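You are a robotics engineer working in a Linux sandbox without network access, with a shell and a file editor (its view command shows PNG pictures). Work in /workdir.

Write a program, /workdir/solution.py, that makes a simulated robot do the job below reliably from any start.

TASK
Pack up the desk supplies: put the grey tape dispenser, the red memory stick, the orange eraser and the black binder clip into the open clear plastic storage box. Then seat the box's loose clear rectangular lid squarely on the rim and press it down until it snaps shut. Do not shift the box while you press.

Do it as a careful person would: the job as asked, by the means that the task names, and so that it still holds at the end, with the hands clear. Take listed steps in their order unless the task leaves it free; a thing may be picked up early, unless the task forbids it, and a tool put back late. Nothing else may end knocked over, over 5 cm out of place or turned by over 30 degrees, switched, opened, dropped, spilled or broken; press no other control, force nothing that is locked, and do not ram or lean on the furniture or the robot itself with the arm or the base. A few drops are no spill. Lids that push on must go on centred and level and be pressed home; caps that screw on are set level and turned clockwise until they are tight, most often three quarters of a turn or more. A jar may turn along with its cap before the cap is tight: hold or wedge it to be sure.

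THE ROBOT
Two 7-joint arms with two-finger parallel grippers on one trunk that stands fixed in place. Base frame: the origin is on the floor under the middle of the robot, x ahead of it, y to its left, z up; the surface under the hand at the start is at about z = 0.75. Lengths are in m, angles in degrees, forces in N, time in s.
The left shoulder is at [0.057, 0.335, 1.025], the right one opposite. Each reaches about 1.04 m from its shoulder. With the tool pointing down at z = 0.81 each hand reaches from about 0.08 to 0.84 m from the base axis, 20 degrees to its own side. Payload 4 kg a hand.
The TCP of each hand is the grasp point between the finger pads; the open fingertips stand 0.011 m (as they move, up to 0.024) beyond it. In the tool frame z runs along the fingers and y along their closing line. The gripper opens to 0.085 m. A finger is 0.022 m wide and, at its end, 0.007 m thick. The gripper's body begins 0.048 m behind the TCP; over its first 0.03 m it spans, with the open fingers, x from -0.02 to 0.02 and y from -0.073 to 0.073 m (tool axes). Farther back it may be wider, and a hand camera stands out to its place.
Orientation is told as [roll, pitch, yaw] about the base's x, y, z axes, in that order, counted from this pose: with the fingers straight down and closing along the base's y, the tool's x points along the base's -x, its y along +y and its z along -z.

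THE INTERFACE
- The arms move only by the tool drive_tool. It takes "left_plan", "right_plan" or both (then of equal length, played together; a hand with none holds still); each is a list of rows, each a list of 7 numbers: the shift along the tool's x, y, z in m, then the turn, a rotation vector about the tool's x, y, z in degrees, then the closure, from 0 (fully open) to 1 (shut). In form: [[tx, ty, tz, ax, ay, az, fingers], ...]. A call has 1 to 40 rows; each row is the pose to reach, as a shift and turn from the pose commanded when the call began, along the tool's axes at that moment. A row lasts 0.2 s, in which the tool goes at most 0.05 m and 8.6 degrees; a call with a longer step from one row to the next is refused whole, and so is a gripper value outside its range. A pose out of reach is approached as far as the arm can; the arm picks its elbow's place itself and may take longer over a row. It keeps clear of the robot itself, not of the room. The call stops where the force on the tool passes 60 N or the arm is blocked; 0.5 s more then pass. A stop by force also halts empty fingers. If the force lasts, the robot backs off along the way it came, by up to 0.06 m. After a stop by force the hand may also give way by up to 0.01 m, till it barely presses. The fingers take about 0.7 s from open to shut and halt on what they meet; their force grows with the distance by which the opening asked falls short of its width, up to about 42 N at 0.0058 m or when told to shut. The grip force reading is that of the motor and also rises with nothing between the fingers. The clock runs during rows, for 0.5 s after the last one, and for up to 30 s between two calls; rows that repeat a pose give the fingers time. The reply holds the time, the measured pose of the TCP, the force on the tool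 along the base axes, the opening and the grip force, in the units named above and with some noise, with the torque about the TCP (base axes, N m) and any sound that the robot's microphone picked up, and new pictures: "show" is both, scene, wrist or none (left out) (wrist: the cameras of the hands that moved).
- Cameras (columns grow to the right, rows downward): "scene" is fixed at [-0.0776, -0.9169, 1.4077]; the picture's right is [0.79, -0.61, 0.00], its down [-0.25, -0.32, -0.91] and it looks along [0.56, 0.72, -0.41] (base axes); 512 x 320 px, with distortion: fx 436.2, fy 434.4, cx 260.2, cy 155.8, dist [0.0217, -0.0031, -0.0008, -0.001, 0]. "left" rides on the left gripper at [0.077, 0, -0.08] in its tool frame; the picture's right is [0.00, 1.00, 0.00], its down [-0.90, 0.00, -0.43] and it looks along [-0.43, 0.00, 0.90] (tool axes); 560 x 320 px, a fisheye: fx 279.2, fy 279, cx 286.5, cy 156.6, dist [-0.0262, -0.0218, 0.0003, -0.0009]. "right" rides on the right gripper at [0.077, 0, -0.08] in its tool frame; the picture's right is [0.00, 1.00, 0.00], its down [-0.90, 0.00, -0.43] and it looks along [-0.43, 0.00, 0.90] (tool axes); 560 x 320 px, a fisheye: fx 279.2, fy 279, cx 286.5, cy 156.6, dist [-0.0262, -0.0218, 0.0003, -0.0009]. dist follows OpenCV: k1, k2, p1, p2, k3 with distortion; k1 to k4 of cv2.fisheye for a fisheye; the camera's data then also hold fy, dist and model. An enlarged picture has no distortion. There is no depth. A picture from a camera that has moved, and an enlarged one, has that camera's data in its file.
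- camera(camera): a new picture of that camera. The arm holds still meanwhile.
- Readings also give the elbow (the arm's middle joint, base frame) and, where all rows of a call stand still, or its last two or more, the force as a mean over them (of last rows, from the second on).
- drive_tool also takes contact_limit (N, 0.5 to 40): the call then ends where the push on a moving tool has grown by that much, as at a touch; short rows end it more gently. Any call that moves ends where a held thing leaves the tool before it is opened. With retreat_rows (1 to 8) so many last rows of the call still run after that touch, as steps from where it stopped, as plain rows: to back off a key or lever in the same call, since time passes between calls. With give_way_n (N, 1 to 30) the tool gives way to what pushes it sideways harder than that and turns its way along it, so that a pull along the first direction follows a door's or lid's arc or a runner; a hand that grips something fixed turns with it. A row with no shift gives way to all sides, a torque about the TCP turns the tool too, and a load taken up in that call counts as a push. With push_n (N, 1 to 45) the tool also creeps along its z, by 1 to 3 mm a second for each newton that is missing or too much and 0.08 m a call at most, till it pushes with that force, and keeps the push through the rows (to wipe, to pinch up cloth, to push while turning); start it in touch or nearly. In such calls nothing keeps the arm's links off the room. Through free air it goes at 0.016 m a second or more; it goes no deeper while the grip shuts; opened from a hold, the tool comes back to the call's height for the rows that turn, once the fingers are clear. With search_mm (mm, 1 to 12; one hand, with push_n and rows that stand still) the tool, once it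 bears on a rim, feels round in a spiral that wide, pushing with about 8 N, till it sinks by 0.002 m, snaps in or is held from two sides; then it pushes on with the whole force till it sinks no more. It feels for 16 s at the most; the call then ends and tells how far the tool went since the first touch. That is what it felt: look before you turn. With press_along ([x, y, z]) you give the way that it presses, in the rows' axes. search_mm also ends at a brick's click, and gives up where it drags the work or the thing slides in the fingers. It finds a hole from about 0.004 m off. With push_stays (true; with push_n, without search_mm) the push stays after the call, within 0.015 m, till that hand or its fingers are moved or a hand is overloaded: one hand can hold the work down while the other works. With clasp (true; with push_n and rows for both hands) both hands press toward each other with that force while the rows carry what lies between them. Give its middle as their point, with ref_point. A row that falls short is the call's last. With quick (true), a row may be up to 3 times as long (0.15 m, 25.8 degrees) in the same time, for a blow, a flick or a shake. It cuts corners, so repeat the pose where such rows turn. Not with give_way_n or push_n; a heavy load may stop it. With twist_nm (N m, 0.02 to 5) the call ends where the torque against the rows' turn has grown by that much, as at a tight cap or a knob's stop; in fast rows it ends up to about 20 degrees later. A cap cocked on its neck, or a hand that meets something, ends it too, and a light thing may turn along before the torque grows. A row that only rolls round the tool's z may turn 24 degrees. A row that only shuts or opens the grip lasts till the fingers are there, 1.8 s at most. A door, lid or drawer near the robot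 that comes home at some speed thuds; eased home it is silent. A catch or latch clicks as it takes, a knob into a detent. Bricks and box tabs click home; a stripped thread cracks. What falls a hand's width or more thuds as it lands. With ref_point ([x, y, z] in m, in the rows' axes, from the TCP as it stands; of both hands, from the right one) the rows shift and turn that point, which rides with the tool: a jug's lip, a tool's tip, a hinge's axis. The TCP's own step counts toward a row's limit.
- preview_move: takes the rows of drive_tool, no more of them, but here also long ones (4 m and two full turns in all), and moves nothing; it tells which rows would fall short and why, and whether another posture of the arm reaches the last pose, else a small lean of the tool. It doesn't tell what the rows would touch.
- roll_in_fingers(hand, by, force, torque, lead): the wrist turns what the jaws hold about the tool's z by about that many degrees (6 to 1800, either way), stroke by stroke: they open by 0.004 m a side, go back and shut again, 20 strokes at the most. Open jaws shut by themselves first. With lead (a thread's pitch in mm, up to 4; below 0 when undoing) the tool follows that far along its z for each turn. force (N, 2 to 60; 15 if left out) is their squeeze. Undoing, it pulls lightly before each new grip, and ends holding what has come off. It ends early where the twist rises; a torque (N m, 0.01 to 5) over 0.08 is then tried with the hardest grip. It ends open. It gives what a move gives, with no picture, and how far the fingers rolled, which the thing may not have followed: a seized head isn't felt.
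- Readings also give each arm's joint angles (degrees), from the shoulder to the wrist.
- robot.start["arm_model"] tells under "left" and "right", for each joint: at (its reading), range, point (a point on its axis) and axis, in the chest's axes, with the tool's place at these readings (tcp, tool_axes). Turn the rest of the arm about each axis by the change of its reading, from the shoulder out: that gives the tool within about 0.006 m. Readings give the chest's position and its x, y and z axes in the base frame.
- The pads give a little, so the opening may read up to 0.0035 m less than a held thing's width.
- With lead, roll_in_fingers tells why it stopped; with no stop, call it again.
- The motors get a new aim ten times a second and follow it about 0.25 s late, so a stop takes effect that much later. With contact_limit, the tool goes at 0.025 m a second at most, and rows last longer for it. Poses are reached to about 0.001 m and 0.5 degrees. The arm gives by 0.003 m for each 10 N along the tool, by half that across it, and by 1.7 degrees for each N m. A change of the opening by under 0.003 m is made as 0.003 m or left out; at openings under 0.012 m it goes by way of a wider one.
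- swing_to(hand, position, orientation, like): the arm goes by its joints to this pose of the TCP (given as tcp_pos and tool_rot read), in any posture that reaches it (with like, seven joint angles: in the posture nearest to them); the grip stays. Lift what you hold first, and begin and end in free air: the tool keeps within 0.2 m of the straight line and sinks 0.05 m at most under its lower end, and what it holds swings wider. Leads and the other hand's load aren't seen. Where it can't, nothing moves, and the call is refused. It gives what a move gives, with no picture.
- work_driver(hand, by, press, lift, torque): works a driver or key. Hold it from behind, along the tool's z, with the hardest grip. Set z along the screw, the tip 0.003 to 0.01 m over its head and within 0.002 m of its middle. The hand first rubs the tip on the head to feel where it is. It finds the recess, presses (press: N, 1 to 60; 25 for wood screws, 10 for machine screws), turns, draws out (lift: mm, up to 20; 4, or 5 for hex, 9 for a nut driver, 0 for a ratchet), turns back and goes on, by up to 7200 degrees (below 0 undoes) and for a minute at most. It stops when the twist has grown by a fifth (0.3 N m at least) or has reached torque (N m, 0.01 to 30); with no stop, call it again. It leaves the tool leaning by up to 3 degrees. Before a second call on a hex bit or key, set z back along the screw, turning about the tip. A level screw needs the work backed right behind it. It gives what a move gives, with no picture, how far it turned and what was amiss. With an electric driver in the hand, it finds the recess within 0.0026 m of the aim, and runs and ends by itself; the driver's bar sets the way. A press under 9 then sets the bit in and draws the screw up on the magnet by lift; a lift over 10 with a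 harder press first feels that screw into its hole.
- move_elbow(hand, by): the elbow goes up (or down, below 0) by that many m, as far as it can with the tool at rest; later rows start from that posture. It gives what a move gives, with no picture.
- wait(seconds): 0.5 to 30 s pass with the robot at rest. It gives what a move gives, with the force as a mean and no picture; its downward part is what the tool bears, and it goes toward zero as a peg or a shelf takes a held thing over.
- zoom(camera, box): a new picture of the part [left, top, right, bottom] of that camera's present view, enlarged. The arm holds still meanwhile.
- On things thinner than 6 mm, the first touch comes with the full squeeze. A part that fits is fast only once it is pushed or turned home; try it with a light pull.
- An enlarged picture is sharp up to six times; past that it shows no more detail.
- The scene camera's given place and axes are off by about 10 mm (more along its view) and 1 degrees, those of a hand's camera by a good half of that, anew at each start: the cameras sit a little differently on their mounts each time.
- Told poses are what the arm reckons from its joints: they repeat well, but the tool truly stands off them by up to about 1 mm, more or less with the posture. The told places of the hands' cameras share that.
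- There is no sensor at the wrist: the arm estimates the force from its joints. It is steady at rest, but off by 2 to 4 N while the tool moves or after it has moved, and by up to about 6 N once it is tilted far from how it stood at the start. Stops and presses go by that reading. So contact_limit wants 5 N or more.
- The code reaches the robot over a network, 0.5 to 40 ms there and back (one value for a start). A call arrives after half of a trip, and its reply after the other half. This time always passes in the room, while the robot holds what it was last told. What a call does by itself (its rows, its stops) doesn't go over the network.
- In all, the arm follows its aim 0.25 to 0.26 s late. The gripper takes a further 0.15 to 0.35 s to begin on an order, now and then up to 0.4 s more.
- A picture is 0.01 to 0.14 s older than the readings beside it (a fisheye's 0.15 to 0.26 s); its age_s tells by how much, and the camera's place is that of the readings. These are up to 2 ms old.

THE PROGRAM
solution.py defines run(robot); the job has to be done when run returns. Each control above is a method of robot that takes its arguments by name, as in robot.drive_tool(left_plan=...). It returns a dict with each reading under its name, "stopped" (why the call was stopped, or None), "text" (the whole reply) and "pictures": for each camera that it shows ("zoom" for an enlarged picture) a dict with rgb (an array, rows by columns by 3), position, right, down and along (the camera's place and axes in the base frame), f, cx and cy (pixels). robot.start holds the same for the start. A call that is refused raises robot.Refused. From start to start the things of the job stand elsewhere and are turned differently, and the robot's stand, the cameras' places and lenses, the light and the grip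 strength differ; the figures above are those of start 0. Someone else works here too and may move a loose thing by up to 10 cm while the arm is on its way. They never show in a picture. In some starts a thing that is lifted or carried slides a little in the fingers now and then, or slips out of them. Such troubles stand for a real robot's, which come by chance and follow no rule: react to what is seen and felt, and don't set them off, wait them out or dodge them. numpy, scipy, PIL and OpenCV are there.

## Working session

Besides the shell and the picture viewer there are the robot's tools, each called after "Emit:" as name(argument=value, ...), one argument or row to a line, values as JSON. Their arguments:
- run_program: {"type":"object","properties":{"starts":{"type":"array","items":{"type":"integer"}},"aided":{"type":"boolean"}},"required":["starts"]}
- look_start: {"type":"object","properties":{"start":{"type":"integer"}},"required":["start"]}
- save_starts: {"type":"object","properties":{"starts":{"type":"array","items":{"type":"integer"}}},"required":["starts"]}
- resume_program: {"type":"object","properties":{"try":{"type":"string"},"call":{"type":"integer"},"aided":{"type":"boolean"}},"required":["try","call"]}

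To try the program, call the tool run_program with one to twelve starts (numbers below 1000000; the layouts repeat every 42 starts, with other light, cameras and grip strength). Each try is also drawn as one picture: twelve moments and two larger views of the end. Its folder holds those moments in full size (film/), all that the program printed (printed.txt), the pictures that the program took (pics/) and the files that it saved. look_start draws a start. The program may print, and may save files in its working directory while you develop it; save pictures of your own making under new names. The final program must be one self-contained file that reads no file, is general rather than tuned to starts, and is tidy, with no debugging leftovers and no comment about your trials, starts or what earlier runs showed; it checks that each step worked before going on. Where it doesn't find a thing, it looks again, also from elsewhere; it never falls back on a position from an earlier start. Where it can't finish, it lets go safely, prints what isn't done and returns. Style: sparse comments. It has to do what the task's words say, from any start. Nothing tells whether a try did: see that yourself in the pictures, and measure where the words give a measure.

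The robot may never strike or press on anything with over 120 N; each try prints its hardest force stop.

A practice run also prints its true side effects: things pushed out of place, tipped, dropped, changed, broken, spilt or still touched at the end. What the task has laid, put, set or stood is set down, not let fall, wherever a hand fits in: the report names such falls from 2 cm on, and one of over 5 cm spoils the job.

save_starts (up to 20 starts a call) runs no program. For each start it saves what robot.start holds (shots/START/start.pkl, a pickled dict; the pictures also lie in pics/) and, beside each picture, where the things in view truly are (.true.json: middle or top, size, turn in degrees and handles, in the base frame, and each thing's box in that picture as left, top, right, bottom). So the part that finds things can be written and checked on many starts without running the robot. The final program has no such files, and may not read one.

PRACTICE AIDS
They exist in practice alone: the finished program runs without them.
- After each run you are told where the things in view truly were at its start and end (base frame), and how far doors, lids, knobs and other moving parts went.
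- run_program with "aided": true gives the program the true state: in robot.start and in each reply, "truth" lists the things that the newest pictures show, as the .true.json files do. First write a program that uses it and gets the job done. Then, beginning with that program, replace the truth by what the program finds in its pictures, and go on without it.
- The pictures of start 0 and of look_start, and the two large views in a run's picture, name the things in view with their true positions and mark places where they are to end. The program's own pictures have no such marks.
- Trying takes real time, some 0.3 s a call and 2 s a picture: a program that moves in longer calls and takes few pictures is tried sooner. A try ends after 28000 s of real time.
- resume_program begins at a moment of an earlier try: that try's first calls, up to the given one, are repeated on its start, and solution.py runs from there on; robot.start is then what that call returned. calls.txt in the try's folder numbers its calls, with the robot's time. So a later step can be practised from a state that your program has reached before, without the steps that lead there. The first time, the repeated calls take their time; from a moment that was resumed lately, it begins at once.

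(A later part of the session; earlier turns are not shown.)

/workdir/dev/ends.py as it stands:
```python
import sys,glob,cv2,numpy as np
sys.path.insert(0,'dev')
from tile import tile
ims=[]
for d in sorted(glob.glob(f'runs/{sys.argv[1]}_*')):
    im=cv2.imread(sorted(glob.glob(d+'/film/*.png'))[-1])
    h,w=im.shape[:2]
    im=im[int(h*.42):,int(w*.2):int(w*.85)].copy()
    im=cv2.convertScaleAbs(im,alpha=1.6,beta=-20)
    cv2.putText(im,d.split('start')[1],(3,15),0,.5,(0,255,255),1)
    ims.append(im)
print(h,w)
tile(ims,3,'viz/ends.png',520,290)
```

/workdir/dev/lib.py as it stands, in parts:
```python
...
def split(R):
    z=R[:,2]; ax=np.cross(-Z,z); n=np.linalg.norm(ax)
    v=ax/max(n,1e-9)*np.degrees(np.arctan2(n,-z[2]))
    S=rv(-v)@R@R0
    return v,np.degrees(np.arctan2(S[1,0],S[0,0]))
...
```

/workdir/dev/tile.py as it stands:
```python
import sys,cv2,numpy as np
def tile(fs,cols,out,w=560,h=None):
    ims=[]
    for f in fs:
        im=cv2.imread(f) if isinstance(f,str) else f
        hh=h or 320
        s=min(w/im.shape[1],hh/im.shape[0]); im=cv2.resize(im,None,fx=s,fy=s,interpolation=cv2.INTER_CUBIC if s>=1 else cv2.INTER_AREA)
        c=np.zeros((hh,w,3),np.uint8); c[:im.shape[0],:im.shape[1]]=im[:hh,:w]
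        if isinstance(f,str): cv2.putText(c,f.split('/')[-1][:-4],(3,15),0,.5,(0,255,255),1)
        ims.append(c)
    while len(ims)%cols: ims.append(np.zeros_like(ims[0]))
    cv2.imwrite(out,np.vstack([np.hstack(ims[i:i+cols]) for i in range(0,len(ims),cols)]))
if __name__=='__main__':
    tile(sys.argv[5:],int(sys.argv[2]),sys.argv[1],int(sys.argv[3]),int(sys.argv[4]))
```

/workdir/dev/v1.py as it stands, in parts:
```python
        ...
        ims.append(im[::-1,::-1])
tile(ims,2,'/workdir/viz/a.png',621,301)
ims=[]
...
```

Emit:
run_program(
  starts=[665862,521722,799723,533245,423986,572463,112621,805607,871170,515255,49958,881050],
)

```text
start 665862: the program ran to its end; ended at 385 s after 167 calls; force stops 0; side effects: none; picture: runs/096_start665862/film.png
truly, at the start (base frame, m): tape dispenser middle [0.653, -0.429, 0.786], turned 116.0 degrees; storage box middle [0.585, -0.061, 0.801], turned -118.0 degrees; memory stick middle [0.578, 0.159, 0.755], turned 3.0 degrees; eraser middle [0.5, -0.265, 0.756], turned -148.0 degrees; binder clip middle [0.528, 0.366, 0.758], turned 21.0 degrees
truly, at the end (base frame, m): tape dispenser middle [0.54, -0.066, 0.79], turned -118.0 degrees; storage box middle [0.584, -0.06, 0.801], turned -118.0 degrees; memory stick middle [0.642, -0.007, 0.759], turned 138.0 degrees; eraser middle [0.605, -0.084, 0.76], turned -28.0 degrees; binder clip middle [0.622, -0.05, 0.762], turned -118.0 degrees; clear report folder cover flap middle [0.643, -0.676, 0.754], turned to -0.0 degrees (shut 0.0, open 180.0); report folder middle [0.643, -0.677, 0.753], turned 90.0 degrees; display headset middle [0.795, 0.584, 0.792], turned -60.0 degrees; display book cover flap middle [0.666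, -0.813, 0.768], turned to -0.0 degrees (shut 0.0, open 180.0); display book middle [0.668, -0.812, 0.764], turned -162.0 degrees
truly, parts that move: clear report folder cover flap turns from 0 (shut) to 180 (open) degrees: -0 at the start, -0 to -0 on the way, -0 at the end; display book cover flap turns from 0 (shut) to 180 (open) degrees: -0 at the start, -0 to -0 on the way, -0 at the end; stapler arm turns from -22 (shut) to 0 (open) degrees: -22 at the start, -22 to -22 on the way, -22 at the end; clip box lid turns from 0 (shut) to 150 (open) degrees: -0 at the start, -0 to -0 on the way, -0 at the end; left cable flap turns from 0 (shut) to 100 (open) degrees: -0 at the start, -0 to -0 on the way, -0 at the end
The box is packed and shut.

start 521722: the program ran to its end; ended at 339 s after 153 calls; force stops 0; side effects: none; picture: runs/096_start521722/film.png
truly, at the start (base frame, m): tape dispenser middle [0.59, -0.418, 0.786], turned 146.0 degrees; storage box middle [0.699, -0.197, 0.801], turned 76.0 degrees; memory stick middle [0.615, 0.314, 0.755], turned -167.0 degrees; eraser middle [0.549, -0.186, 0.756], turned 45.0 degrees; binder clip middle [0.606, 0.238, 0.758], turned -56.0 degrees
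truly, at the end (base frame, m): tape dispenser middle [0.655, -0.213, 0.79], turned -104.0 degrees; storage box middle [0.697, -0.196, 0.801], turned 76.0 degrees; memory stick middle [0.746, -0.146, 0.759], turned 59.0 degrees; eraser middle [0.726, -0.237, 0.76], turned 81.0 degrees; binder clip middle [0.737, -0.217, 0.773], turned 77.0 degrees; clear report folder cover flap middle [0.693, -0.676, 0.754], turned to -0.0 degrees (shut 0.0, open 180.0); report folder middle [0.693, -0.677, 0.753], turned 90.0 degrees; display headset middle [0.845, 0.584, 0.792], turned -60.0 degrees
truly, parts that move: clear report folder cover flap turns from 0 (shut) to 180 (open) degrees: -0 at the start, -0 to -0 on the way, -0 at the end; stapler arm turns from -22 (shut) to 0 (open) degrees: -22 at the start, -22 to -22 on the way, -22 at the end; clip box lid turns from 0 (shut) to 150 (open) degrees: -0 at the start, -0 to -0 on the way, -0 at the end; display book cover flap turns from 0 (shut) to 180 (open) degrees: -0 at the start, -0 to -0 on the way, -0 at the end
The box is packed and shut.

start 799723: the program ran to its end; ended at 411 s after 183 calls; force stops 0; side effects: none; picture: runs/096_start799723/film.png
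truly, at the start (base frame, m): tape dispenser middle [0.558, -0.388, 0.786], turned -157.0 degrees; storage box middle [0.756, -0.127, 0.801], turned 5.0 degrees; memory stick middle [0.698, 0.229, 0.755], turned -164.0 degrees; eraser middle [0.727, -0.288, 0.756], turned 173.0 degrees; binder clip middle [0.732, 0.126, 0.758], turned 146.0 degrees
truly, at the end (base frame, m): tape dispenser middle [0.738, -0.165, 0.79], turned -175.0 degrees; storage box middle [0.758, -0.127, 0.801], turned 5.0 degrees; memory stick middle [0.764, -0.093, 0.759], turned 104.0 degrees; eraser middle [0.83, -0.094, 0.76], turned -70.0 degrees; binder clip middle [0.722, -0.09, 0.762], turned -4.0 degrees; clear report folder cover flap middle [0.693, -0.676, 0.754], turned to -0.0 degrees (shut 0.0, open 180.0); report folder middle [0.693, -0.677, 0.753], turned 90.0 degrees; display headset middle [0.845, 0.584, 0.792], turned -60.0 degrees
truly, parts that move: clear report folder cover flap turns from 0 (shut) to 180 (open) degrees: -0 at the start, -0 to -0 on the way, -0 at the end; stapler arm turns from -22 (shut) to 0 (open) degrees: -22 at the start, -22 to -22 on the way, -22 at the end; clip box lid turns from 0 (shut) to 150 (open) degrees: -0 at the start, -0 to -0 on the way, -0 at the end; left cable flap turns from 0 (shut) to 100 (open) degrees: -0 at the start, -0 to -0 on the way, -0 at the end
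The box is packed and shut.

start 533245: the program ran to its end; ended at 540 s after 234 calls; force stops 0; side effects: none; picture: runs/096_start533245/film.png
truly, at the start (base frame, m): tape dispenser middle [0.497, -0.207, 0.786], turned -74.0 degrees; storage box middle [0.748, -0.036, 0.801], turned 93.0 degrees; memory stick middle [0.702, 0.354, 0.755], turned 108.0 degrees; eraser middle [0.594, 0.037, 0.756], turned -16.0 degrees; binder clip middle [0.653, 0.177, 0.758], turned 107.0 degrees
truly, at the end (base frame, m): tape dispenser middle [0.711, -0.059, 0.79], turned 94.0 degrees; storage box middle [0.747, -0.036, 0.801], turned 93.0 degrees; memory stick middle [0.779, 0.027, 0.759], turned -111.0 degrees; eraser middle [0.782, -0.079, 0.76], turned -173.0 degrees; binder clip middle [0.783, -0.037, 0.762], turned 95.0 degrees; clear report folder cover flap middle [0.643, -0.626, 0.754], turned to -0.0 degrees (shut 0.0, open 180.0); report folder middle [0.643, -0.627, 0.753], turned 90.0 degrees; display headset middle [0.795, 0.634, 0.792], turned -60.0 degrees; display book cover flap middle [0.666, -0.763, 0.768], turned to -0.0 degrees (shut 0.0, open 180.0); display book middle [0.668, -0.762, 0.764], turned -162.0 degrees
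truly, parts that move: clear report folder cover flap turns from 0 (shut) to 180 (open) degrees: -0 at the start, -0 to -0 on the way, -0 at the end; display book cover flap turns from 0 (shut) to 180 (open) degrees: -0 at the start, -0 to -0 on the way, -0 at the end; stapler arm turns from -22 (shut) to 0 (open) degrees: -22 at the start, -22 to -22 on the way, -22 at the end; clip box lid turns from 0 (shut) to 150 (open) degrees: -0 at the start, -0 to -0 on the way, -0 at the end
The box is packed and shut.

start 423986: the program ran to its end; ended at 479 s after 197 calls; force stops 0; side effects: none; picture: runs/096_start423986/film.png
truly, at the start (base frame, m): tape dispenser middle [0.563, -0.372, 0.786], turned -85.0 degrees; storage box middle [0.799, -0.07, 0.801], turned 143.0 degrees; memory stick middle [0.53, 0.29, 0.755], turned -137.0 degrees; eraser middle [0.533, -0.19, 0.756], turned -20.0 degrees; binder clip middle [0.579, 0.179, 0.758], turned -54.0 degrees
truly, at the end (base frame, m): tape dispenser middle [0.764, -0.09, 0.79], turned -38.0 degrees; storage box middle [0.795, -0.067, 0.801], turned 143.0 degrees; memory stick middle [0.813, -0.047, 0.759], turned -130.0 degrees; eraser middle [0.874, -0.09, 0.76], turned 53.0 degrees; binder clip middle [0.855, -0.077, 0.767], turned 139.0 degrees; clear report folder cover flap middle [0.643, -0.676, 0.754], turned to -0.0 degrees (shut 0.0, open 180.0); report folder middle [0.643, -0.677, 0.753], turned 90.0 degrees; display headset middle [0.795, 0.584, 0.792], turned -60.0 degrees; display book cover flap middle [0.666, -0.813, 0.768], turned to -0.0 degrees (shut 0.0, open 180.0); display book middle [0.668, -0.812, 0.764], turned -162.0 degrees
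truly, parts that move: clear report folder cover flap turns from 0 (shut) to 180 (open) degrees: -0 at the start, -0 to -0 on the way, -0 at the end; display book cover flap turns from 0 (shut) to 180 (open) degrees: -0 at the start, -0 to -0 on the way, -0 at the end; stapler arm turns from -22 (shut) to 0 (open) degrees: -22 at the start, -22 to -22 on the way, -22 at the end; clip box lid turns from 0 (shut) to 150 (open) degrees: -0 at the start, -0 to -0 on the way, -0 at the end
The box is packed and shut.

start 572463: the program ran to its end; ended at 536 s after 226 calls; force stops 0; side effects: none; picture: runs/096_start572463/film.png
truly, at the start (base frame, m): tape dispenser middle [0.573, -0.162, 0.786], turned 123.0 degrees; storage box middle [0.771, -0.091, 0.801], turned 103.0 degrees; memory stick middle [0.589, 0.339, 0.755], turned -53.0 degrees; eraser middle [0.72, -0.302, 0.756], turned 84.0 degrees; binder clip middle [0.516, 0.122, 0.758], turned -150.0 degrees
truly, at the end (base frame, m): tape dispenser middle [0.799, -0.112, 0.79], turned -77.0 degrees; storage box middle [0.773, -0.09, 0.801], turned 103.0 degrees; memory stick middle [0.727, -0.024, 0.759], turned 179.0 degrees; eraser middle [0.733, -0.094, 0.76], turned 106.0 degrees; binder clip middle [0.753, -0.159, 0.762], turned 103.0 degrees; clear report folder cover flap middle [0.643, -0.676, 0.754], turned to -0.0 degrees (shut 0.0, open 180.0); report folder middle [0.643, -0.677, 0.753], turned 90.0 degrees; display headset middle [0.795, 0.584, 0.792], turned -60.0 degrees; display book cover flap middle [0.666, -0.813, 0.768], turned to -0.0 degrees (shut 0.0, open 180.0); display book middle [0.668, -0.812, 0.764], turned -162.0 degrees
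truly, parts that move: clear report folder cover flap turns from 0 (shut) to 180 (open) degrees: -0 at the start, -0 to -0 on the way, -0 at the end; display book cover flap turns from 0 (shut) to 180 (open) degrees: -0 at the start, -0 to -0 on the way, -0 at the end; stapler arm turns from -22 (shut) to 0 (open) degrees: -22 at the start, -22 to -22 on the way, -22 at the end; clip box lid turns from 0 (shut) to 150 (open) degrees: -0 at the start, -0 to -0 on the way, -0 at the end; left cable flap turns from 0 (shut) to 100 (open) degrees: -0 at the start, -0 to -0 on the way, -0 at the end
The box is packed and shut.

start 112621: the program ran to its end; ended at 523 s after 231 calls; force stops 0; side effects: none; picture: runs/096_start112621/film.png
truly, at the start (base frame, m): tape dispenser middle [0.701, -0.395, 0.786], turned 19.0 degrees; storage box middle [0.801, -0.068, 0.801], turned 130.0 degrees; memory stick middle [0.559, 0.313, 0.755], turned -133.0 degrees; eraser middle [0.505, -0.062, 0.756], turned 41.0 degrees; binder clip middle [0.559, 0.436, 0.758], turned -44.0 degrees
truly, at the end (base frame, m): tape dispenser middle [0.807, -0.034, 0.79], turned -51.0 degrees; storage box middle [0.794, -0.069, 0.801], turned 128.0 degrees; memory stick middle [0.82, -0.146, 0.759], turned -112.0 degrees; eraser middle [0.781, -0.105, 0.76], turned 37.0 degrees; binder clip middle [0.765, -0.087, 0.766], turned 129.0 degrees; clear report folder cover flap middle [0.643, -0.676, 0.754], turned to -0.0 degrees (shut 0.0, open 180.0); report folder middle [0.643, -0.677, 0.753], turned 90.0 degrees; display headset middle [0.795, 0.584, 0.792], turned -60.0 degrees; display book cover flap middle [0.666, -0.813, 0.768], turned to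 -0.0 degrees (shut 0.0, open 180.0); display book middle [0.668, -0.812, 0.764], turned -162.0 degrees
truly, parts that move: clear report folder cover flap turns from 0 (shut) to 180 (open) degrees: -0 at the start, -0 to -0 on the way, -0 at the end; display book cover flap turns from 0 (shut) to 180 (open) degrees: -0 at the start, -0 to -0 on the way, -0 at the end; stapler arm turns from -22 (shut) to 0 (open) degrees: -22 at the start, -22 to -22 on the way, -22 at the end; clip box lid turns from 0 (shut) to 150 (open) degrees: -0 at the start, -0 to -0 on the way, -0 at the end; left cable flap turns from 0 (shut) to 100 (open) degrees: -0 at the start, -0 to -0 on the way, -0 at the end
The box is packed and shut.

start 805607: the program ran to its end; ended at 526 s after 233 calls; force stops 0; side effects: none; picture: runs/096_start805607/film.png
truly, at the start (base frame, m): tape dispenser middle [0.699, -0.257, 0.786], turned 128.0 degrees; storage box middle [0.721, -0.039, 0.801], turned 148.0 degrees; memory stick middle [0.576, 0.313, 0.755], turned 50.0 degrees; eraser middle [0.529, 0.002, 0.756], turned 63.0 degrees; binder clip middle [0.64, 0.13, 0.758], turned -137.0 degrees
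truly, at the end (base frame, m): tape dispenser middle [0.681, -0.058, 0.79], turned 149.0 degrees; storage box middle [0.721, -0.039, 0.801], turned 148.0 degrees; memory stick middle [0.795, -0.054, 0.759], turned -106.0 degrees; eraser middle [0.726, 0.007, 0.76], turned 149.0 degrees; binder clip middle [0.768, -0.031, 0.762], turned -26.0 degrees; clear report folder cover flap middle [0.643, -0.676, 0.754], turned to -0.0 degrees (shut 0.0, open 180.0); report folder middle [0.643, -0.677, 0.753], turned 90.0 degrees; display headset middle [0.795, 0.584, 0.792], turned -60.0 degrees; display book cover flap middle [0.666, -0.813, 0.768], turned to -0.0 degrees (shut 0.0, open 180.0); display book middle [0.668, -0.812, 0.764], turned -162.0 degrees
truly, parts that move: clear report folder cover flap turns from 0 (shut) to 180 (open) degrees: -0 at the start, -0 to -0 on the way, -0 at the end; display book cover flap turns from 0 (shut) to 180 (open) degrees: -0 at the start, -0 to -0 on the way, -0 at the end; stapler arm turns from -22 (shut) to 0 (open) degrees: -22 at the start, -22 to -22 on the way, -22 at the end; clip box lid turns from 0 (shut) to 150 (open) degrees: -0 at the start, -0 to -0 on the way, -0 at the end; left cable flap turns from 0 (shut) to 100 (open) degrees: -0 at the start, -0 to -0 on the way, -0 at the end
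The box is packed and shut.

start 871170: the program ran to its end; ended at 433 s after 188 calls; force stops 0; side effects: none; picture: runs/096_start871170/film.png
truly, at the start (base frame, m): tape dispenser middle [0.64, -0.411, 0.786], turned -169.0 degrees; storage box middle [0.757, -0.032, 0.801], turned 144.0 degrees; memory stick middle [0.511, 0.344, 0.755], turned 20.0 degrees; eraser middle [0.58, -0.21, 0.756], turned 157.0 degrees; binder clip middle [0.567, 0.488, 0.758], turned 108.0 degrees
truly, at the end (base frame, m): tape dispenser middle [0.718, -0.047, 0.79], turned 144.0 degrees; storage box middle [0.757, -0.031, 0.801], turned 144.0 degrees; memory stick middle [0.828, -0.047, 0.759], turned -105.0 degrees; eraser middle [0.771, 0.01, 0.76], turned -38.0 degrees; binder clip middle [0.809, -0.027, 0.765], turned -28.0 degrees; clear report folder cover flap middle [0.643, -0.626, 0.754], turned to -0.0 degrees (shut 0.0, open 180.0); report folder middle [0.643, -0.627, 0.753], turned 90.0 degrees; display headset middle [0.795, 0.634, 0.792], turned -60.0 degrees; display book cover flap middle [0.666, -0.763, 0.768], turned to -0.0 degrees (shut 0.0, open 180.0); display book middle [0.668, -0.762, 0.764], turned -162.0 degrees
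truly, parts that move: clear report folder cover flap turns from 0 (shut) to 180 (open) degrees: -0 at the start, -0 to -0 on the way, -0 at the end; display book cover flap turns from 0 (shut) to 180 (open) degrees: -0 at the start, -0 to -0 on the way, -0 at the end; stapler arm turns from -22 (shut) to 0 (open) degrees: -22 at the start, -22 to -22 on the way, -22 at the end; clip box lid turns from 0 (shut) to 150 (open) degrees: -0 at the start, -0 to -0 on the way, -0 at the end
The box is packed and shut.

start 515255: the program ran to its end; ended at 419 s after 194 calls; force stops 0; side effects: none; picture: runs/096_start515255/film.png
truly, at the start (base frame, m): tape dispenser middle [0.664, -0.358, 0.786], turned 172.0 degrees; storage box middle [0.84, -0.111, 0.801], turned -138.0 degrees; memory stick middle [0.677, 0.106, 0.755], turned 163.0 degrees; eraser middle [0.614, -0.102, 0.756], turned 112.0 degrees; binder clip middle [0.718, 0.213, 0.758], turned 105.0 degrees
truly, at the end (base frame, m): tape dispenser middle [0.797, -0.099, 0.79], turned -138.0 degrees; storage box middle [0.841, -0.109, 0.801], turned -138.0 degrees; memory stick middle [0.911, -0.082, 0.759], turned 155.0 degrees; eraser middle [0.87, -0.127, 0.76], turned 129.0 degrees; binder clip middle [0.845, -0.152, 0.762], turned 52.0 degrees; clear report folder cover flap middle [0.693, -0.726, 0.754], turned to -0.0 degrees (shut 0.0, open 180.0); report folder middle [0.693, -0.727, 0.753], turned 90.0 degrees; display headset middle [0.845, 0.534, 0.792], turned -60.0 degrees
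truly, parts that move: clear report folder cover flap turns from 0 (shut) to 180 (open) degrees: -0 at the start, -0 to -0 on the way, -0 at the end; stapler arm turns from -22 (shut) to 0 (open) degrees: -22 at the start, -22 to -22 on the way, -22 at the end; clip box lid turns from 0 (shut) to 150 (open) degrees: -0 at the start, -0 to -0 on the way, -0 at the end; display book cover flap turns from 0 (shut) to 180 (open) degrees: -0 at the start, -0 to -0 on the way, -0 at the end
The box is packed and shut.

start 49958: the program ran to its end; ended at 405 s after 173 calls; force stops 0; side effects: none; picture: runs/096_start49958/film.png
truly, at the start (base frame, m): tape dispenser middle [0.557, -0.336, 0.786], turned -30.0 degrees; storage box middle [0.752, 0.008, 0.801], turned 2.0 degrees; memory stick middle [0.517, 0.24, 0.755], turned -85.0 degrees; eraser middle [0.564, -0.133, 0.756], turned -128.0 degrees; binder clip middle [0.575, 0.313, 0.758], turned -72.0 degrees
truly, at the end (base frame, m): tape dispenser middle [0.737, -0.029, 0.79], turned 1.0 degrees; storage box middle [0.753, 0.01, 0.801], turned 2.0 degrees; memory stick middle [0.826, 0.041, 0.759], turned 67.0 degrees; eraser middle [0.773, 0.041, 0.76], turned -89.0 degrees; binder clip middle [0.733, 0.035, 0.762], turned -2.0 degrees; clear report folder cover flap middle [0.643, -0.676, 0.754], turned to -0.0 degrees (shut 0.0, open 180.0); report folder middle [0.643, -0.677, 0.753], turned 90.0 degrees; display headset middle [0.795, 0.584, 0.792], turned -60.0 degrees; display book cover flap middle [0.666, -0.813, 0.768], turned to -0.0 degrees (shut 0.0, open 180.0); display book middle [0.668, -0.812, 0.764], turned -162.0 degrees
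truly, parts that move: clear report folder cover flap turns from 0 (shut) to 180 (open) degrees: -0 at the start, -0 to -0 on the way, -0 at the end; display book cover flap turns from 0 (shut) to 180 (open) degrees: -0 at the start, -0 to -0 on the way, -0 at the end; stapler arm turns from -22 (shut) to 0 (open) degrees: -22 at the start, -22 to -22 on the way, -22 at the end; clip box lid turns from 0 (shut) to 150 (open) degrees: -0 at the start, -0 to -0 on the way, -0 at the end; left cable flap turns from 0 (shut) to 100 (open) degrees: -0 at the start, -0 to -0 on the way, -0 at the end
The box is packed and shut.

start 881050: the program ran to its end; ended at 414 s after 188 calls; force stops 0; side effects: none; picture: runs/096_start881050/film.png
truly, at the start (base frame, m): tape dispenser middle [0.688, -0.396, 0.786], turned 109.0 degrees; storage box middle [0.653, -0.137, 0.801], turned 87.0 degrees; memory stick middle [0.676, 0.222, 0.755], turned 164.0 degrees; eraser middle [0.518, -0.226, 0.756], turned -102.0 degrees; binder clip middle [0.594, 0.033, 0.758], turned 153.0 degrees
truly, at the end (base frame, m): tape dispenser middle [0.614, -0.162, 0.79], turned -94.0 degrees; storage box middle [0.653, -0.137, 0.801], turned 87.0 degrees; memory stick middle [0.689, -0.078, 0.759], turned 80.0 degrees; eraser middle [0.686, -0.171, 0.76], turned -91.0 degrees; binder clip middle [0.68, -0.14, 0.771], turned 68.0 degrees; display headset middle [0.795, 0.534, 0.792], turned -60.0 degrees; clear report folder cover flap middle [0.643, -0.726, 0.754], turned to -0.0 degrees (shut 0.0, open 180.0); report folder middle [0.643, -0.727, 0.753], turned 90.0 degrees
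truly, parts that move: clear report folder cover flap turns from 0 (shut) to 180 (open) degrees: -0 at the start, -0 to -0 on the way, -0 at the end; stapler arm turns from -22 (shut) to 0 (open) degrees: -22 at the start, -22 to -22 on the way, -22 at the end; clip box lid turns from 0 (shut) to 150 (open) degrees: -0 at the start, -0 to -0 on the way, -0 at the end; left cable flap turns from 0 (shut) to 100 (open) degrees: -0 at the start, -0 to -0 on the way, -0 at the end
The box is packed and shut.
```

```bash
cd /workdir && python dev/ends.py 096 && python - <<'E'
import glob
for d in sorted(glob.glob('/workdir/runs/096_*')):
    L=open(d+'/calls.txt').read().splitlines()
    i=max(k for k,l in enumerate(L) if 'preview' in l)
    print(d.split('/')[-1][:16],len(L)-i,end=' | ')
E
```

```text
400 640
096_start112621 50 | 096_start423986 29 | 096_start49958 17 | 096_start515255 17 | 096_start521722 17 | 096_start533245 73 | 096_start572463 51 | 096_start665862 29 | 096_start799723 17 | 096_start805607 52 | 096_start871170 17 | 096_start881050 52 | 
```

View /workdir/viz/ends.png

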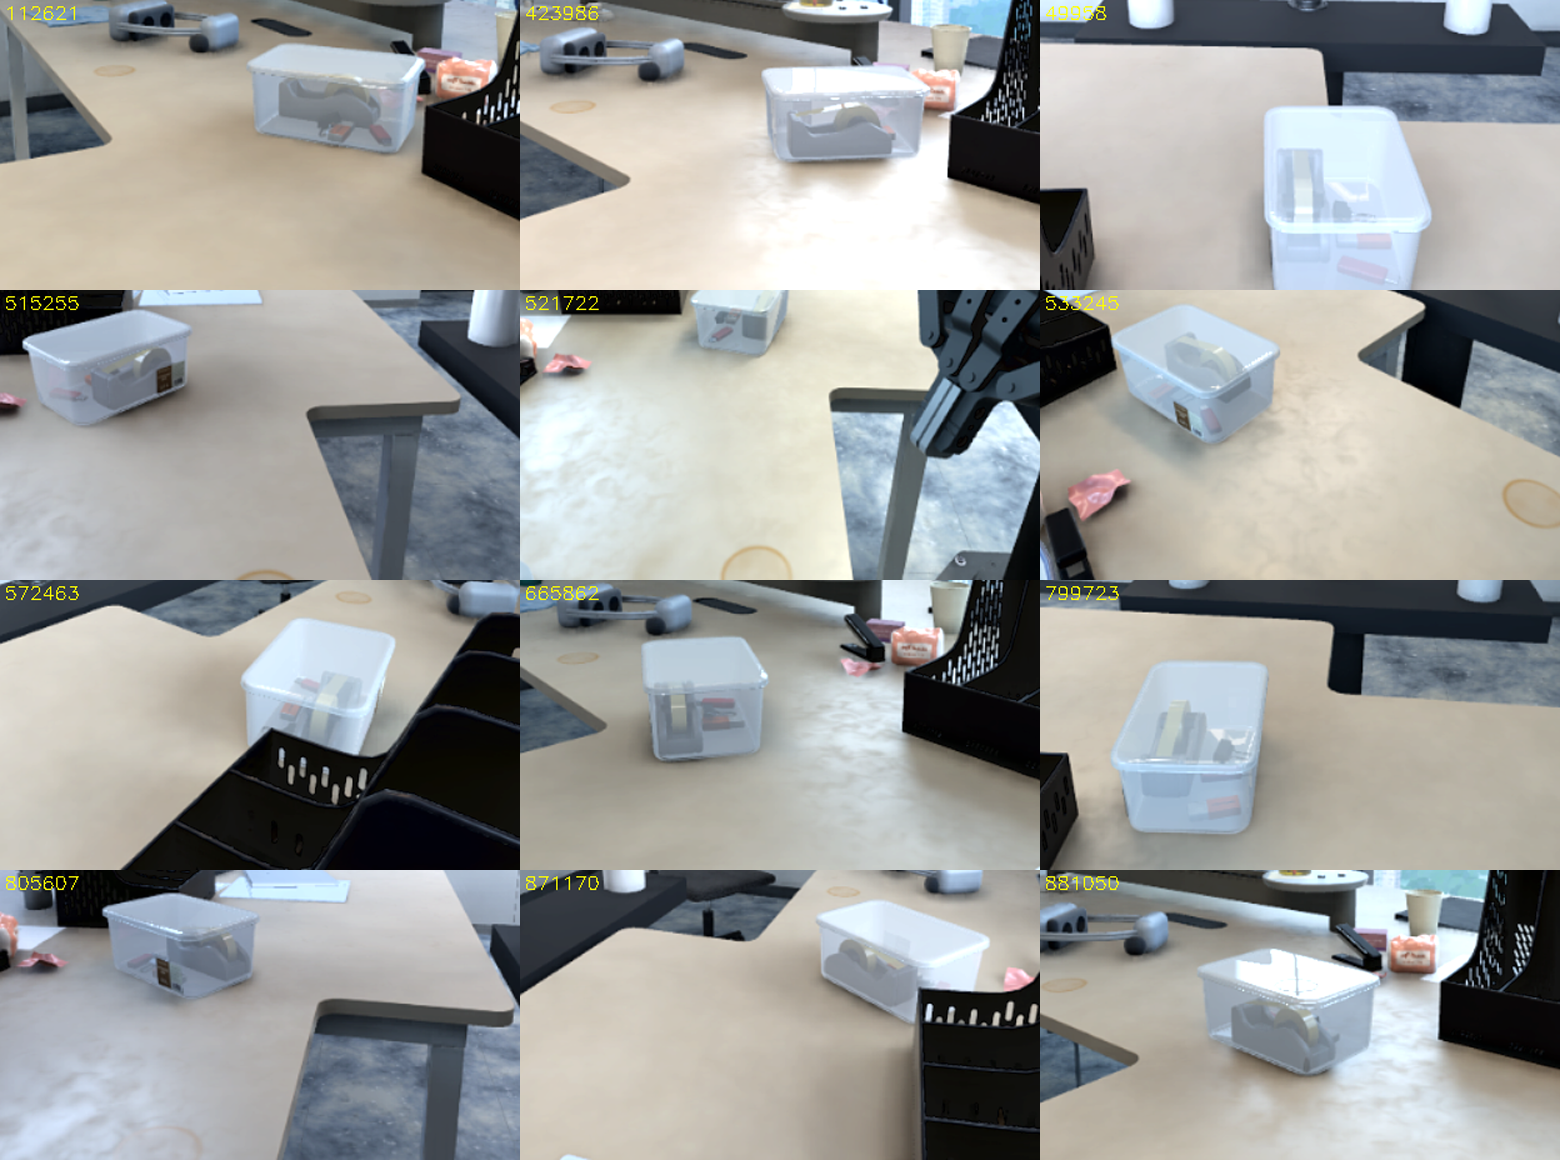

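Emit:
run_program(
  starts=[461437,250551,87221,566849,475094,143308,380572,841519,283743,283977,611228,901850],
)

```text
start 461437: the program ran to its end; ended at 500 s after 212 calls; force stops 0; side effects: none; picture: runs/097_start461437/film.png
truly, at the start (base frame, m): tape dispenser middle [0.612, -0.324, 0.786], turned -23.0 degrees; storage box middle [0.779, -0.031, 0.801], turned -22.0 degrees; memory stick middle [0.754, 0.156, 0.755], turned 90.0 degrees; eraser middle [0.574, -0.203, 0.756], turned 1.0 degrees; binder clip middle [0.568, 0.276, 0.758], turned 137.0 degrees
truly, at the end (base frame, m): tape dispenser middle [0.749, -0.06, 0.79], turned -24.0 degrees; storage box middle [0.779, -0.031, 0.801], turned -23.0 degrees; memory stick middle [0.782, 0.004, 0.759], turned -114.0 degrees; eraser middle [0.862, -0.036, 0.76], turned 73.0 degrees; clear report folder cover flap middle [0.693, -0.676, 0.754], turned to -0.0 degrees (shut 0.0, open 180.0); report folder middle [0.693, -0.677, 0.753], turned 90.0 degrees; display headset middle [0.845, 0.584, 0.792], turned -60.0 degrees
truly, parts that move: clear report folder cover flap turns from 0 (shut) to 180 (open) degrees: -0 at the start, -0 to -0 on the way, -0 at the end; stapler arm turns from -22 (shut) to 0 (open) degrees: -22 at the start, -22 to -22 on the way, -22 at the end; clip box lid turns from 0 (shut) to 150 (open) degrees: -0 at the start, -0 to -0 on the way, -0 at the end
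The box is packed and shut.

start 250551: the program ran to its end; ended at 426 s after 196 calls; force stops 0; side effects: none; picture: runs/097_start250551/film.png
truly, at the start (base frame, m): tape dispenser middle [0.633, -0.425, 0.786], turned -9.0 degrees; storage box middle [0.588, -0.091, 0.801], turned -3.0 degrees; memory stick middle [0.603, 0.085, 0.755], turned -19.0 degrees; eraser middle [0.558, -0.221, 0.756], turned -102.0 degrees; binder clip middle [0.522, 0.379, 0.758], turned -127.0 degrees
truly, at the end (base frame, m): tape dispenser middle [0.566, -0.127, 0.79], turned -4.0 degrees; storage box middle [0.589, -0.093, 0.801], turned -3.0 degrees; memory stick middle [0.668, -0.07, 0.759], turned -81.0 degrees; eraser middle [0.615, -0.063, 0.76], turned 86.0 degrees; binder clip middle [0.557, -0.056, 0.762], turned 176.0 degrees; display headset middle [0.795, 0.534, 0.792], turned -60.0 degrees; clear report folder cover flap middle [0.643, -0.726, 0.754], turned to -0.0 degrees (shut 0.0, open 180.0); report folder middle [0.643, -0.727, 0.753], turned 90.0 degrees
truly, parts that move: clear report folder cover flap turns from 0 (shut) to 180 (open) degrees: -0 at the start, -0 to -0 on the way, -0 at the end; stapler arm turns from -22 (shut) to 0 (open) degrees: -22 at the start, -22 to -22 on the way, -22 at the end; clip box lid turns from 0 (shut) to 150 (open) degrees: -0 at the start, -0 to -0 on the way, -0 at the end; display book cover flap turns from 0 (shut) to 180 (open) degrees: -0 at the start, -0 to -0 on the way, -0 at the end; left cable flap turns from 0 (shut) to 100 (open) degrees: -0 at the start, -0 to -0 on the way, -0 at the end
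The box is packed and shut.

start 87221: the program ran to its end; ended at 448 s after 192 calls; force stops 0; side effects: none; picture: runs/097_start87221/film.png
truly, at the start (base frame, m): tape dispenser middle [0.652, -0.303, 0.786], turned 20.0 degrees; storage box middle [0.79, -0.07, 0.801], turned -175.0 degrees; memory stick middle [0.561, 0.136, 0.755], turned -70.0 degrees; eraser middle [0.631, -0.186, 0.756], turned 73.0 degrees; binder clip middle [0.557, 0.345, 0.758], turned -42.0 degrees
truly, at the end (base frame, m): tape dispenser middle [0.772, -0.109, 0.79], turned 3.0 degrees; storage box middle [0.791, -0.07, 0.801], turned -175.0 degrees; memory stick middle [0.864, -0.037, 0.759], turned -110.0 degrees; eraser middle [0.77, -0.039, 0.76], turned -86.0 degrees; binder clip middle [0.829, -0.037, 0.762], turned -2.0 degrees; clear report folder cover flap middle [0.643, -0.676, 0.754], turned to -0.0 degrees (shut 0.0, open 180.0); report folder middle [0.643, -0.677, 0.753], turned 90.0 degrees; display headset middle [0.795, 0.584, 0.792], turned -60.0 degrees; display book cover flap middle [0.666, -0.813, 0.768], turned to -0.0 degrees (shut 0.0, open 180.0); display book middle [0.668, -0.812, 0.764], turned -162.0 degrees
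truly, parts that move: clear report folder cover flap turns from 0 (shut) to 180 (open) degrees: -0 at the start, -0 to -0 on the way, -0 at the end; display book cover flap turns from 0 (shut) to 180 (open) degrees: -0 at the start, -0 to -0 on the way, -0 at the end; stapler arm turns from -22 (shut) to 0 (open) degrees: -22 at the start, -22 to -22 on the way, -22 at the end; clip box lid turns from 0 (shut) to 150 (open) degrees: -0 at the start, -0 to -0 on the way, -0 at the end; left cable flap turns from 0 (shut) to 100 (open) degrees: -0 at the start, -0 to -0 on the way, -0 at the end
The box is packed and shut.

start 566849: the program ran to its end; ended at 482 s after 199 calls; force stops 0; side effects: none; picture: runs/097_start566849/film.png
truly, at the start (base frame, m): tape dispenser middle [0.498, -0.324, 0.786], turned -38.0 degrees; storage box middle [0.573, 0.017, 0.801], turned -9.0 degrees; memory stick middle [0.607, 0.205, 0.755], turned 14.0 degrees; eraser middle [0.571, -0.185, 0.756], turned -148.0 degrees; binder clip middle [0.634, 0.378, 0.758], turned 15.0 degrees
truly, at the end (base frame, m): tape dispenser middle [0.545, -0.017, 0.79], turned -10.0 degrees; storage box middle [0.573, 0.017, 0.801], turned -9.0 degrees; memory stick middle [0.644, 0.034, 0.759], turned 60.0 degrees; eraser middle [0.584, 0.043, 0.76], turned 80.0 degrees; binder clip middle [0.521, 0.057, 0.762], turned 168.0 degrees; clear report folder cover flap middle [0.643, -0.626, 0.754], turned to -0.0 degrees (shut 0.0, open 180.0); report folder middle [0.643, -0.627, 0.753], turned 90.0 degrees; display headset middle [0.795, 0.634, 0.792], turned -60.0 degrees; display book cover flap middle [0.666, -0.763, 0.768], turned to -0.0 degrees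 (shut 0.0, open 180.0); display book middle [0.668, -0.762, 0.764], turned -162.0 degrees
truly, parts that move: clear report folder cover flap turns from 0 (shut) to 180 (open) degrees: -0 at the start, -0 to -0 on the way, -0 at the end; display book cover flap turns from 0 (shut) to 180 (open) degrees: -0 at the start, -0 to -0 on the way, -0 at the end; stapler arm turns from -22 (shut) to 0 (open) degrees: -22 at the start, -22 to -22 on the way, -22 at the end; clip box lid turns from 0 (shut) to 150 (open) degrees: -0 at the start, -0 to -0 on the way, -0 at the end
The box is packed and shut.

start 475094: the program ran to its end; ended at 399 s after 177 calls; force stops 0; side effects: none; picture: runs/097_start475094/film.png
truly, at the start (base frame, m): tape dispenser middle [0.729, -0.435, 0.786], turned 35.0 degrees; storage box middle [0.676, -0.025, 0.801], turned 81.0 degrees; memory stick middle [0.579, 0.19, 0.755], turned -171.0 degrees; eraser middle [0.591, -0.219, 0.756], turned -27.0 degrees; binder clip middle [0.584, 0.27, 0.758], turned 114.0 degrees
truly, at the end (base frame, m): tape dispenser middle [0.634, -0.046, 0.79], turned -99.0 degrees; storage box middle [0.674, -0.026, 0.801], turned 81.0 degrees; memory stick middle [0.71, 0.032, 0.759], turned -92.0 degrees; eraser middle [0.701, -0.038, 0.76], turned -8.0 degrees; binder clip middle [0.696, -0.102, 0.762], turned 87.0 degrees; clear report folder cover flap middle [0.693, -0.676, 0.754], turned to -0.0 degrees (shut 0.0, open 180.0); report folder middle [0.693, -0.677, 0.753], turned 90.0 degrees; display headset middle [0.845, 0.584, 0.792], turned -60.0 degrees
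truly, parts that move: clear report folder cover flap turns from 0 (shut) to 180 (open) degrees: -0 at the start, -0 to -0 on the way, -0 at the end; stapler arm turns from -22 (shut) to 0 (open) degrees: -22 at the start, -22 to -22 on the way, -22 at the end; clip box lid turns from 0 (shut) to 150 (open) degrees: -0 at the start, -0 to -0 on the way, -0 at the end
The box is packed and shut.

start 143308: the program ran to its end; ended at 526 s after 226 calls; force stops 0; side effects: none; picture: runs/097_start143308/film.png
truly, at the start (base frame, m): tape dispenser middle [0.686, -0.383, 0.786], turned -35.0 degrees; storage box middle [0.79, -0.05, 0.801], turned 41.0 degrees; memory stick middle [0.618, 0.122, 0.755], turned 2.0 degrees; eraser middle [0.556, -0.078, 0.756], turned 114.0 degrees; binder clip middle [0.595, 0.231, 0.758], turned 125.0 degrees
truly, at the end (base frame, m): tape dispenser middle [0.753, -0.031, 0.79], turned 43.0 degrees; storage box middle [0.79, -0.048, 0.801], turned 41.0 degrees; memory stick middle [0.858, -0.026, 0.759], turned -43.0 degrees; eraser middle [0.801, -0.08, 0.76], turned -49.0 degrees; binder clip middle [0.838, -0.056, 0.762], turned 42.0 degrees; clear report folder cover flap middle [0.693, -0.676, 0.754], turned to -0.0 degrees (shut 0.0, open 180.0); report folder middle [0.693, -0.677, 0.753], turned 90.0 degrees; display headset middle [0.845, 0.584, 0.792], turned -60.0 degrees
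truly, parts that move: clear report folder cover flap turns from 0 (shut) to 180 (open) degrees: -0 at the start, -0 to -0 on the way, -0 at the end; stapler arm turns from -22 (shut) to 0 (open) degrees: -22 at the start, -22 to -22 on the way, -22 at the end; clip box lid turns from 0 (shut) to 150 (open) degrees: -0 at the start, -0 to -0 on the way, -0 at the end; left cable flap turns from 0 (shut) to 100 (open) degrees: -0 at the start, -0 to -0 on the way, -0 at the end
The box is packed and shut.

start 380572: the program ran to its end; ended at 619 s after 256 calls; force stops 0; side effects: none; picture: runs/097_start380572/film.png
truly, at the start (base frame, m): tape dispenser middle [0.601, -0.413, 0.786], turned -111.0 degrees; storage box middle [0.82, -0.133, 0.801], turned -2.0 degrees; memory stick middle [0.581, 0.094, 0.755], turned -101.0 degrees; eraser middle [0.798, -0.257, 0.756], turned 178.0 degrees; binder clip middle [0.661, 0.361, 0.758], turned 94.0 degrees
truly, at the end (base frame, m): tape dispenser middle [0.796, -0.161, 0.79], turned 179.0 degrees; storage box middle [0.822, -0.125, 0.801], turned -1.0 degrees; memory stick middle [0.897, -0.097, 0.759], turned -112.0 degrees; eraser middle [0.832, -0.1, 0.76], turned -91.0 degrees; binder clip middle [0.798, -0.089, 0.762], turned 168.0 degrees; clear report folder cover flap middle [0.693, -0.676, 0.754], turned to -0.0 degrees (shut 0.0, open 180.0); report folder middle [0.693, -0.677, 0.753], turned 90.0 degrees; display headset middle [0.845, 0.584, 0.792], turned -60.0 degrees
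truly, parts that move: clear report folder cover flap turns from 0 (shut) to 180 (open) degrees: -0 at the start, -0 to -0 on the way, -0 at the end; stapler arm turns from -22 (shut) to 0 (open) degrees: -22 at the start, -22 to -22 on the way, -22 at the end; clip box lid turns from 0 (shut) to 150 (open) degrees: -0 at the start, -0 to -0 on the way, -0 at the end; display book cover flap turns from 0 (shut) to 180 (open) degrees: -0 at the start, -0 to -0 on the way, -0 at the end; left cable flap turns from 0 (shut) to 100 (open) degrees: -0 at the start, -0 to -0 on the way, -0 at the end
The box is packed and shut.

start 841519: the program ran to its end; ended at 503 s after 218 calls; force stops 0; side effects: none; picture: runs/097_start841519/film.png
truly, at the start (base frame, m): tape dispenser middle [0.569, -0.347, 0.786], turned 122.0 degrees; storage box middle [0.73, -0.109, 0.801], turned -23.0 degrees; memory stick middle [0.605, 0.283, 0.755], turned -27.0 degrees; eraser middle [0.7, -0.399, 0.756], turned -83.0 degrees; binder clip middle [0.712, 0.061, 0.758], turned 2.0 degrees
truly, at the end (base frame, m): tape dispenser middle [0.696, -0.133, 0.79], turned -24.0 degrees; storage box middle [0.73, -0.109, 0.801], turned -23.0 degrees; memory stick middle [0.81, -0.113, 0.759], turned 37.0 degrees; eraser middle [0.736, -0.066, 0.76], turned -23.0 degrees; binder clip middle [0.804, -0.094, 0.769], turned 163.0 degrees; clear report folder cover flap middle [0.693, -0.726, 0.754], turned to -0.0 degrees (shut 0.0, open 180.0); report folder middle [0.693, -0.727, 0.753], turned 90.0 degrees; display headset middle [0.845, 0.534, 0.792], turned -60.0 degrees
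truly, parts that move: clear report folder cover flap turns from 0 (shut) to 180 (open) degrees: -0 at the start, -0 to -0 on the way, -0 at the end; stapler arm turns from -22 (shut) to 0 (open) degrees: -22 at the start, -22 to -22 on the way, -22 at the end; clip box lid turns from 0 (shut) to 150 (open) degrees: -0 at the start, -0 to -0 on the way, -0 at the end; left cable flap turns from 0 (shut) to 100 (open) degrees: -0 at the start, -0 to -0 on the way, -0 at the end
The box is packed and shut.

start 283743: the program ran to its end; ended at 500 s after 222 calls; force stops 0; side effects: none; picture: runs/097_start283743/film.png
truly, at the start (base frame, m): tape dispenser middle [0.561, -0.374, 0.786], turned -32.0 degrees; storage box middle [0.695, -0.033, 0.801], turned -2.0 degrees; memory stick middle [0.616, 0.201, 0.755], turned -87.0 degrees; eraser middle [0.68, -0.162, 0.756], turned 66.0 degrees; binder clip middle [0.627, 0.348, 0.758], turned -111.0 degrees
truly, at the end (base frame, m): tape dispenser middle [0.671, -0.069, 0.79], turned -3.0 degrees; storage box middle [0.693, -0.034, 0.801], turned -2.0 degrees; memory stick middle [0.77, -0.006, 0.759], turned -85.0 degrees; eraser middle [0.727, -0.006, 0.76], turned 87.0 degrees; binder clip middle [0.685, -0.001, 0.762], turned -178.0 degrees; clear report folder cover flap middle [0.643, -0.626, 0.754], turned to -0.0 degrees (shut 0.0, open 180.0); report folder middle [0.643, -0.627, 0.753], turned 90.0 degrees; display headset middle [0.795, 0.634, 0.792], turned -60.0 degrees; display book cover flap middle [0.666, -0.763, 0.768], turned to -0.0 degrees (shut 0.0, open 180.0); display book middle [0.668, -0.762, 0.764], turned -162.0 degrees
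truly, parts that move: clear report folder cover flap turns from 0 (shut) to 180 (open) degrees: -0 at the start, -0 to -0 on the way, -0 at the end; display book cover flap turns from 0 (shut) to 180 (open) degrees: -0 at the start, -0 to -0 on the way, -0 at the end; stapler arm turns from -22 (shut) to 0 (open) degrees: -22 at the start, -22 to -22 on the way, -22 at the end; clip box lid turns from 0 (shut) to 150 (open) degrees: -0 at the start, -0 to -0 on the way, -0 at the end; left cable flap turns from 0 (shut) to 100 (open) degrees: -0 at the start, -0 to -0 on the way, -0 at the end
The box is packed and shut.

start 283977: the program ran to its end; ended at 547 s after 234 calls; force stops 0; side effects: none; picture: runs/097_start283977/film.png
truly, at the start (base frame, m): tape dispenser middle [0.602, -0.472, 0.786], turned 145.0 degrees; storage box middle [0.84, -0.139, 0.801], turned -112.0 degrees; memory stick middle [0.599, 0.226, 0.755], turned 178.0 degrees; eraser middle [0.61, -0.23, 0.756], turned -55.0 degrees; binder clip middle [0.648, 0.378, 0.758], turned 2.0 degrees
truly, at the end (base frame, m): tape dispenser middle [0.795, -0.145, 0.79], turned -112.0 degrees; storage box middle [0.839, -0.138, 0.801], turned -112.0 degrees; memory stick middle [0.893, -0.08, 0.759], turned 147.0 degrees; eraser middle [0.859, -0.164, 0.76], turned -23.0 degrees; binder clip middle [0.883, -0.123, 0.762], turned 64.0 degrees; clear report folder cover flap middle [0.693, -0.726, 0.754], turned to -0.0 degrees (shut 0.0, open 180.0); report folder middle [0.693, -0.727, 0.753], turned 90.0 degrees; display headset middle [0.845, 0.534, 0.792], turned -60.0 degrees
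truly, parts that move: clear report folder cover flap turns from 0 (shut) to 180 (open) degrees: -0 at the start, -0 to -0 on the way, -0 at the end; stapler arm turns from -22 (shut) to 0 (open) degrees: -22 at the start, -22 to -22 on the way, -22 at the end; clip box lid turns from 0 (shut) to 150 (open) degrees: -0 at the start, -0 to -0 on the way, -0 at the end; display book cover flap turns from 0 (shut) to 180 (open) degrees: -0 at the start, -0 to -0 on the way, -0 at the end; left cable flap turns from 0 (shut) to 100 (open) degrees: -0 at the start, -0 to -0 on the way, -0 at the end
The box is packed and shut.

start 611228: the program ran to its end; ended at 443 s after 187 calls; force stops 0; side effects: none; picture: runs/097_start611228/film.png
truly, at the start (base frame, m): tape dispenser middle [0.628, -0.258, 0.786], turned 171.0 degrees; storage box middle [0.839, -0.005, 0.801], turned 53.0 degrees; memory stick middle [0.61, 0.209, 0.755], turned 132.0 degrees; eraser middle [0.639, 0.012, 0.756], turned 41.0 degrees; binder clip middle [0.692, 0.224, 0.758], turned -100.0 degrees
truly, at the end (base frame, m): tape dispenser middle [0.796, 0.002, 0.79], turned -128.0 degrees; storage box middle [0.839, -0.004, 0.801], turned 52.0 degrees; memory stick middle [0.838, -0.063, 0.759], turned 147.0 degrees; eraser middle [0.868, -0.018, 0.76], turned -41.0 degrees; binder clip middle [0.912, 0.04, 0.762], turned -117.0 degrees; clear report folder cover flap middle [0.693, -0.626, 0.754], turned to -0.0 degrees (shut 0.0, open 180.0); report folder middle [0.693, -0.627, 0.753], turned 90.0 degrees; display book cover flap middle [0.716, -0.763, 0.768], turned to -0.0 degrees (shut 0.0, open 180.0); display headset middle [0.845, 0.634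, 0.792], turned -60.0 degrees; display book middle [0.718, -0.762, 0.764], turned -162.0 degrees
truly, parts that move: clear report folder cover flap turns from 0 (shut) to 180 (open) degrees: -0 at the start, -0 to -0 on the way, -0 at the end; display book cover flap turns from 0 (shut) to 180 (open) degrees: -0 at the start, -0 to -0 on the way, -0 at the end; stapler arm turns from -22 (shut) to 0 (open) degrees: -22 at the start, -22 to -22 on the way, -22 at the end; clip box lid turns from 0 (shut) to 150 (open) degrees: -0 at the start, -0 to -0 on the way, -0 at the end; left cable flap turns from 0 (shut) to 100 (open) degrees: -0 at the start, -0 to -0 on the way, -0 at the end
The box is packed and shut.

start 901850: the program ran to its end; ended at 453 s after 202 calls; force stops 0; side effects: none; picture: runs/097_start901850/film.png
truly, at the start (base frame, m): tape dispenser middle [0.541, -0.343, 0.786], turned -174.0 degrees; storage box middle [0.731, 0.005, 0.801], turned 91.0 degrees; memory stick middle [0.529, 0.385, 0.755], turned -16.0 degrees; eraser middle [0.719, -0.249, 0.756], turned 69.0 degrees; binder clip middle [0.658, 0.332, 0.758], turned 111.0 degrees
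truly, at the end (base frame, m): tape dispenser middle [0.694, -0.018, 0.79], turned 92.0 degrees; storage box middle [0.731, 0.006, 0.801], turned 91.0 degrees; memory stick middle [0.756, 0.068, 0.759], turned -93.0 degrees; eraser middle [0.771, -0.025, 0.76], turned 93.0 degrees; binder clip middle [0.763, 0.003, 0.772], turned 83.0 degrees; clear report folder cover flap middle [0.643, -0.626, 0.754], turned to -0.0 degrees (shut 0.0, open 180.0); report folder middle [0.643, -0.627, 0.753], turned 90.0 degrees; display headset middle [0.795, 0.634, 0.792], turned -60.0 degrees; display book cover flap middle [0.666, -0.763, 0.768], turned to -0.0 degrees (shut 0.0, open 180.0); display book middle [0.668, -0.762, 0.764], turned -162.0 degrees
truly, parts that move: clear report folder cover flap turns from 0 (shut) to 180 (open) degrees: -0 at the start, -0 to -0 on the way, -0 at the end; display book cover flap turns from 0 (shut) to 180 (open) degrees: -0 at the start, -0 to -0 on the way, -0 at the end; stapler arm turns from -22 (shut) to 0 (open) degrees: -22 at the start, -22 to -22 on the way, -22 at the end; clip box lid turns from 0 (shut) to 150 (open) degrees: -0 at the start, -0 to -0 on the way, -0 at the end
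The box is packed and shut.
```

```bash
cd /workdir && python dev/ends.py 097 && python - <<'E'
import cv2,numpy as np,glob
rows=[]
for run,(x0,y0,x1,y1) in (('096_start112621',(305,180,505,310)),('096_start423986',(300,195,500,325))):
    fs=sorted(glob.glob(f'/workdir/runs/{run}/film/*.png'))
    ims=[]
    for f in [fs[0]]+fs[5:]:
        im=cv2.imread(f)[y0:y1,x0:x1]
        im=cv2.resize(cv2.convertScaleAbs(im,alpha=1.5,beta=-40),None,fx=2.2,fy=2.2,interpolation=cv2.INTER_CUBIC)
        for x in range(0,im.shape[1],44): cv2.line(im,(x,0),(x,im.shape[0]),(0,180,0),1)
        cv2.putText(im,f.split('/')[-1],(3,15),0,.5,(0,255,255),1)
        ims.append(im)
    rows+= [np.hstack(ims[:4]),np.hstack(ims[4:])]
cv2.imwrite('/workdir/viz/a.png',np.vstack(rows))
E
```

```text
400 640
```

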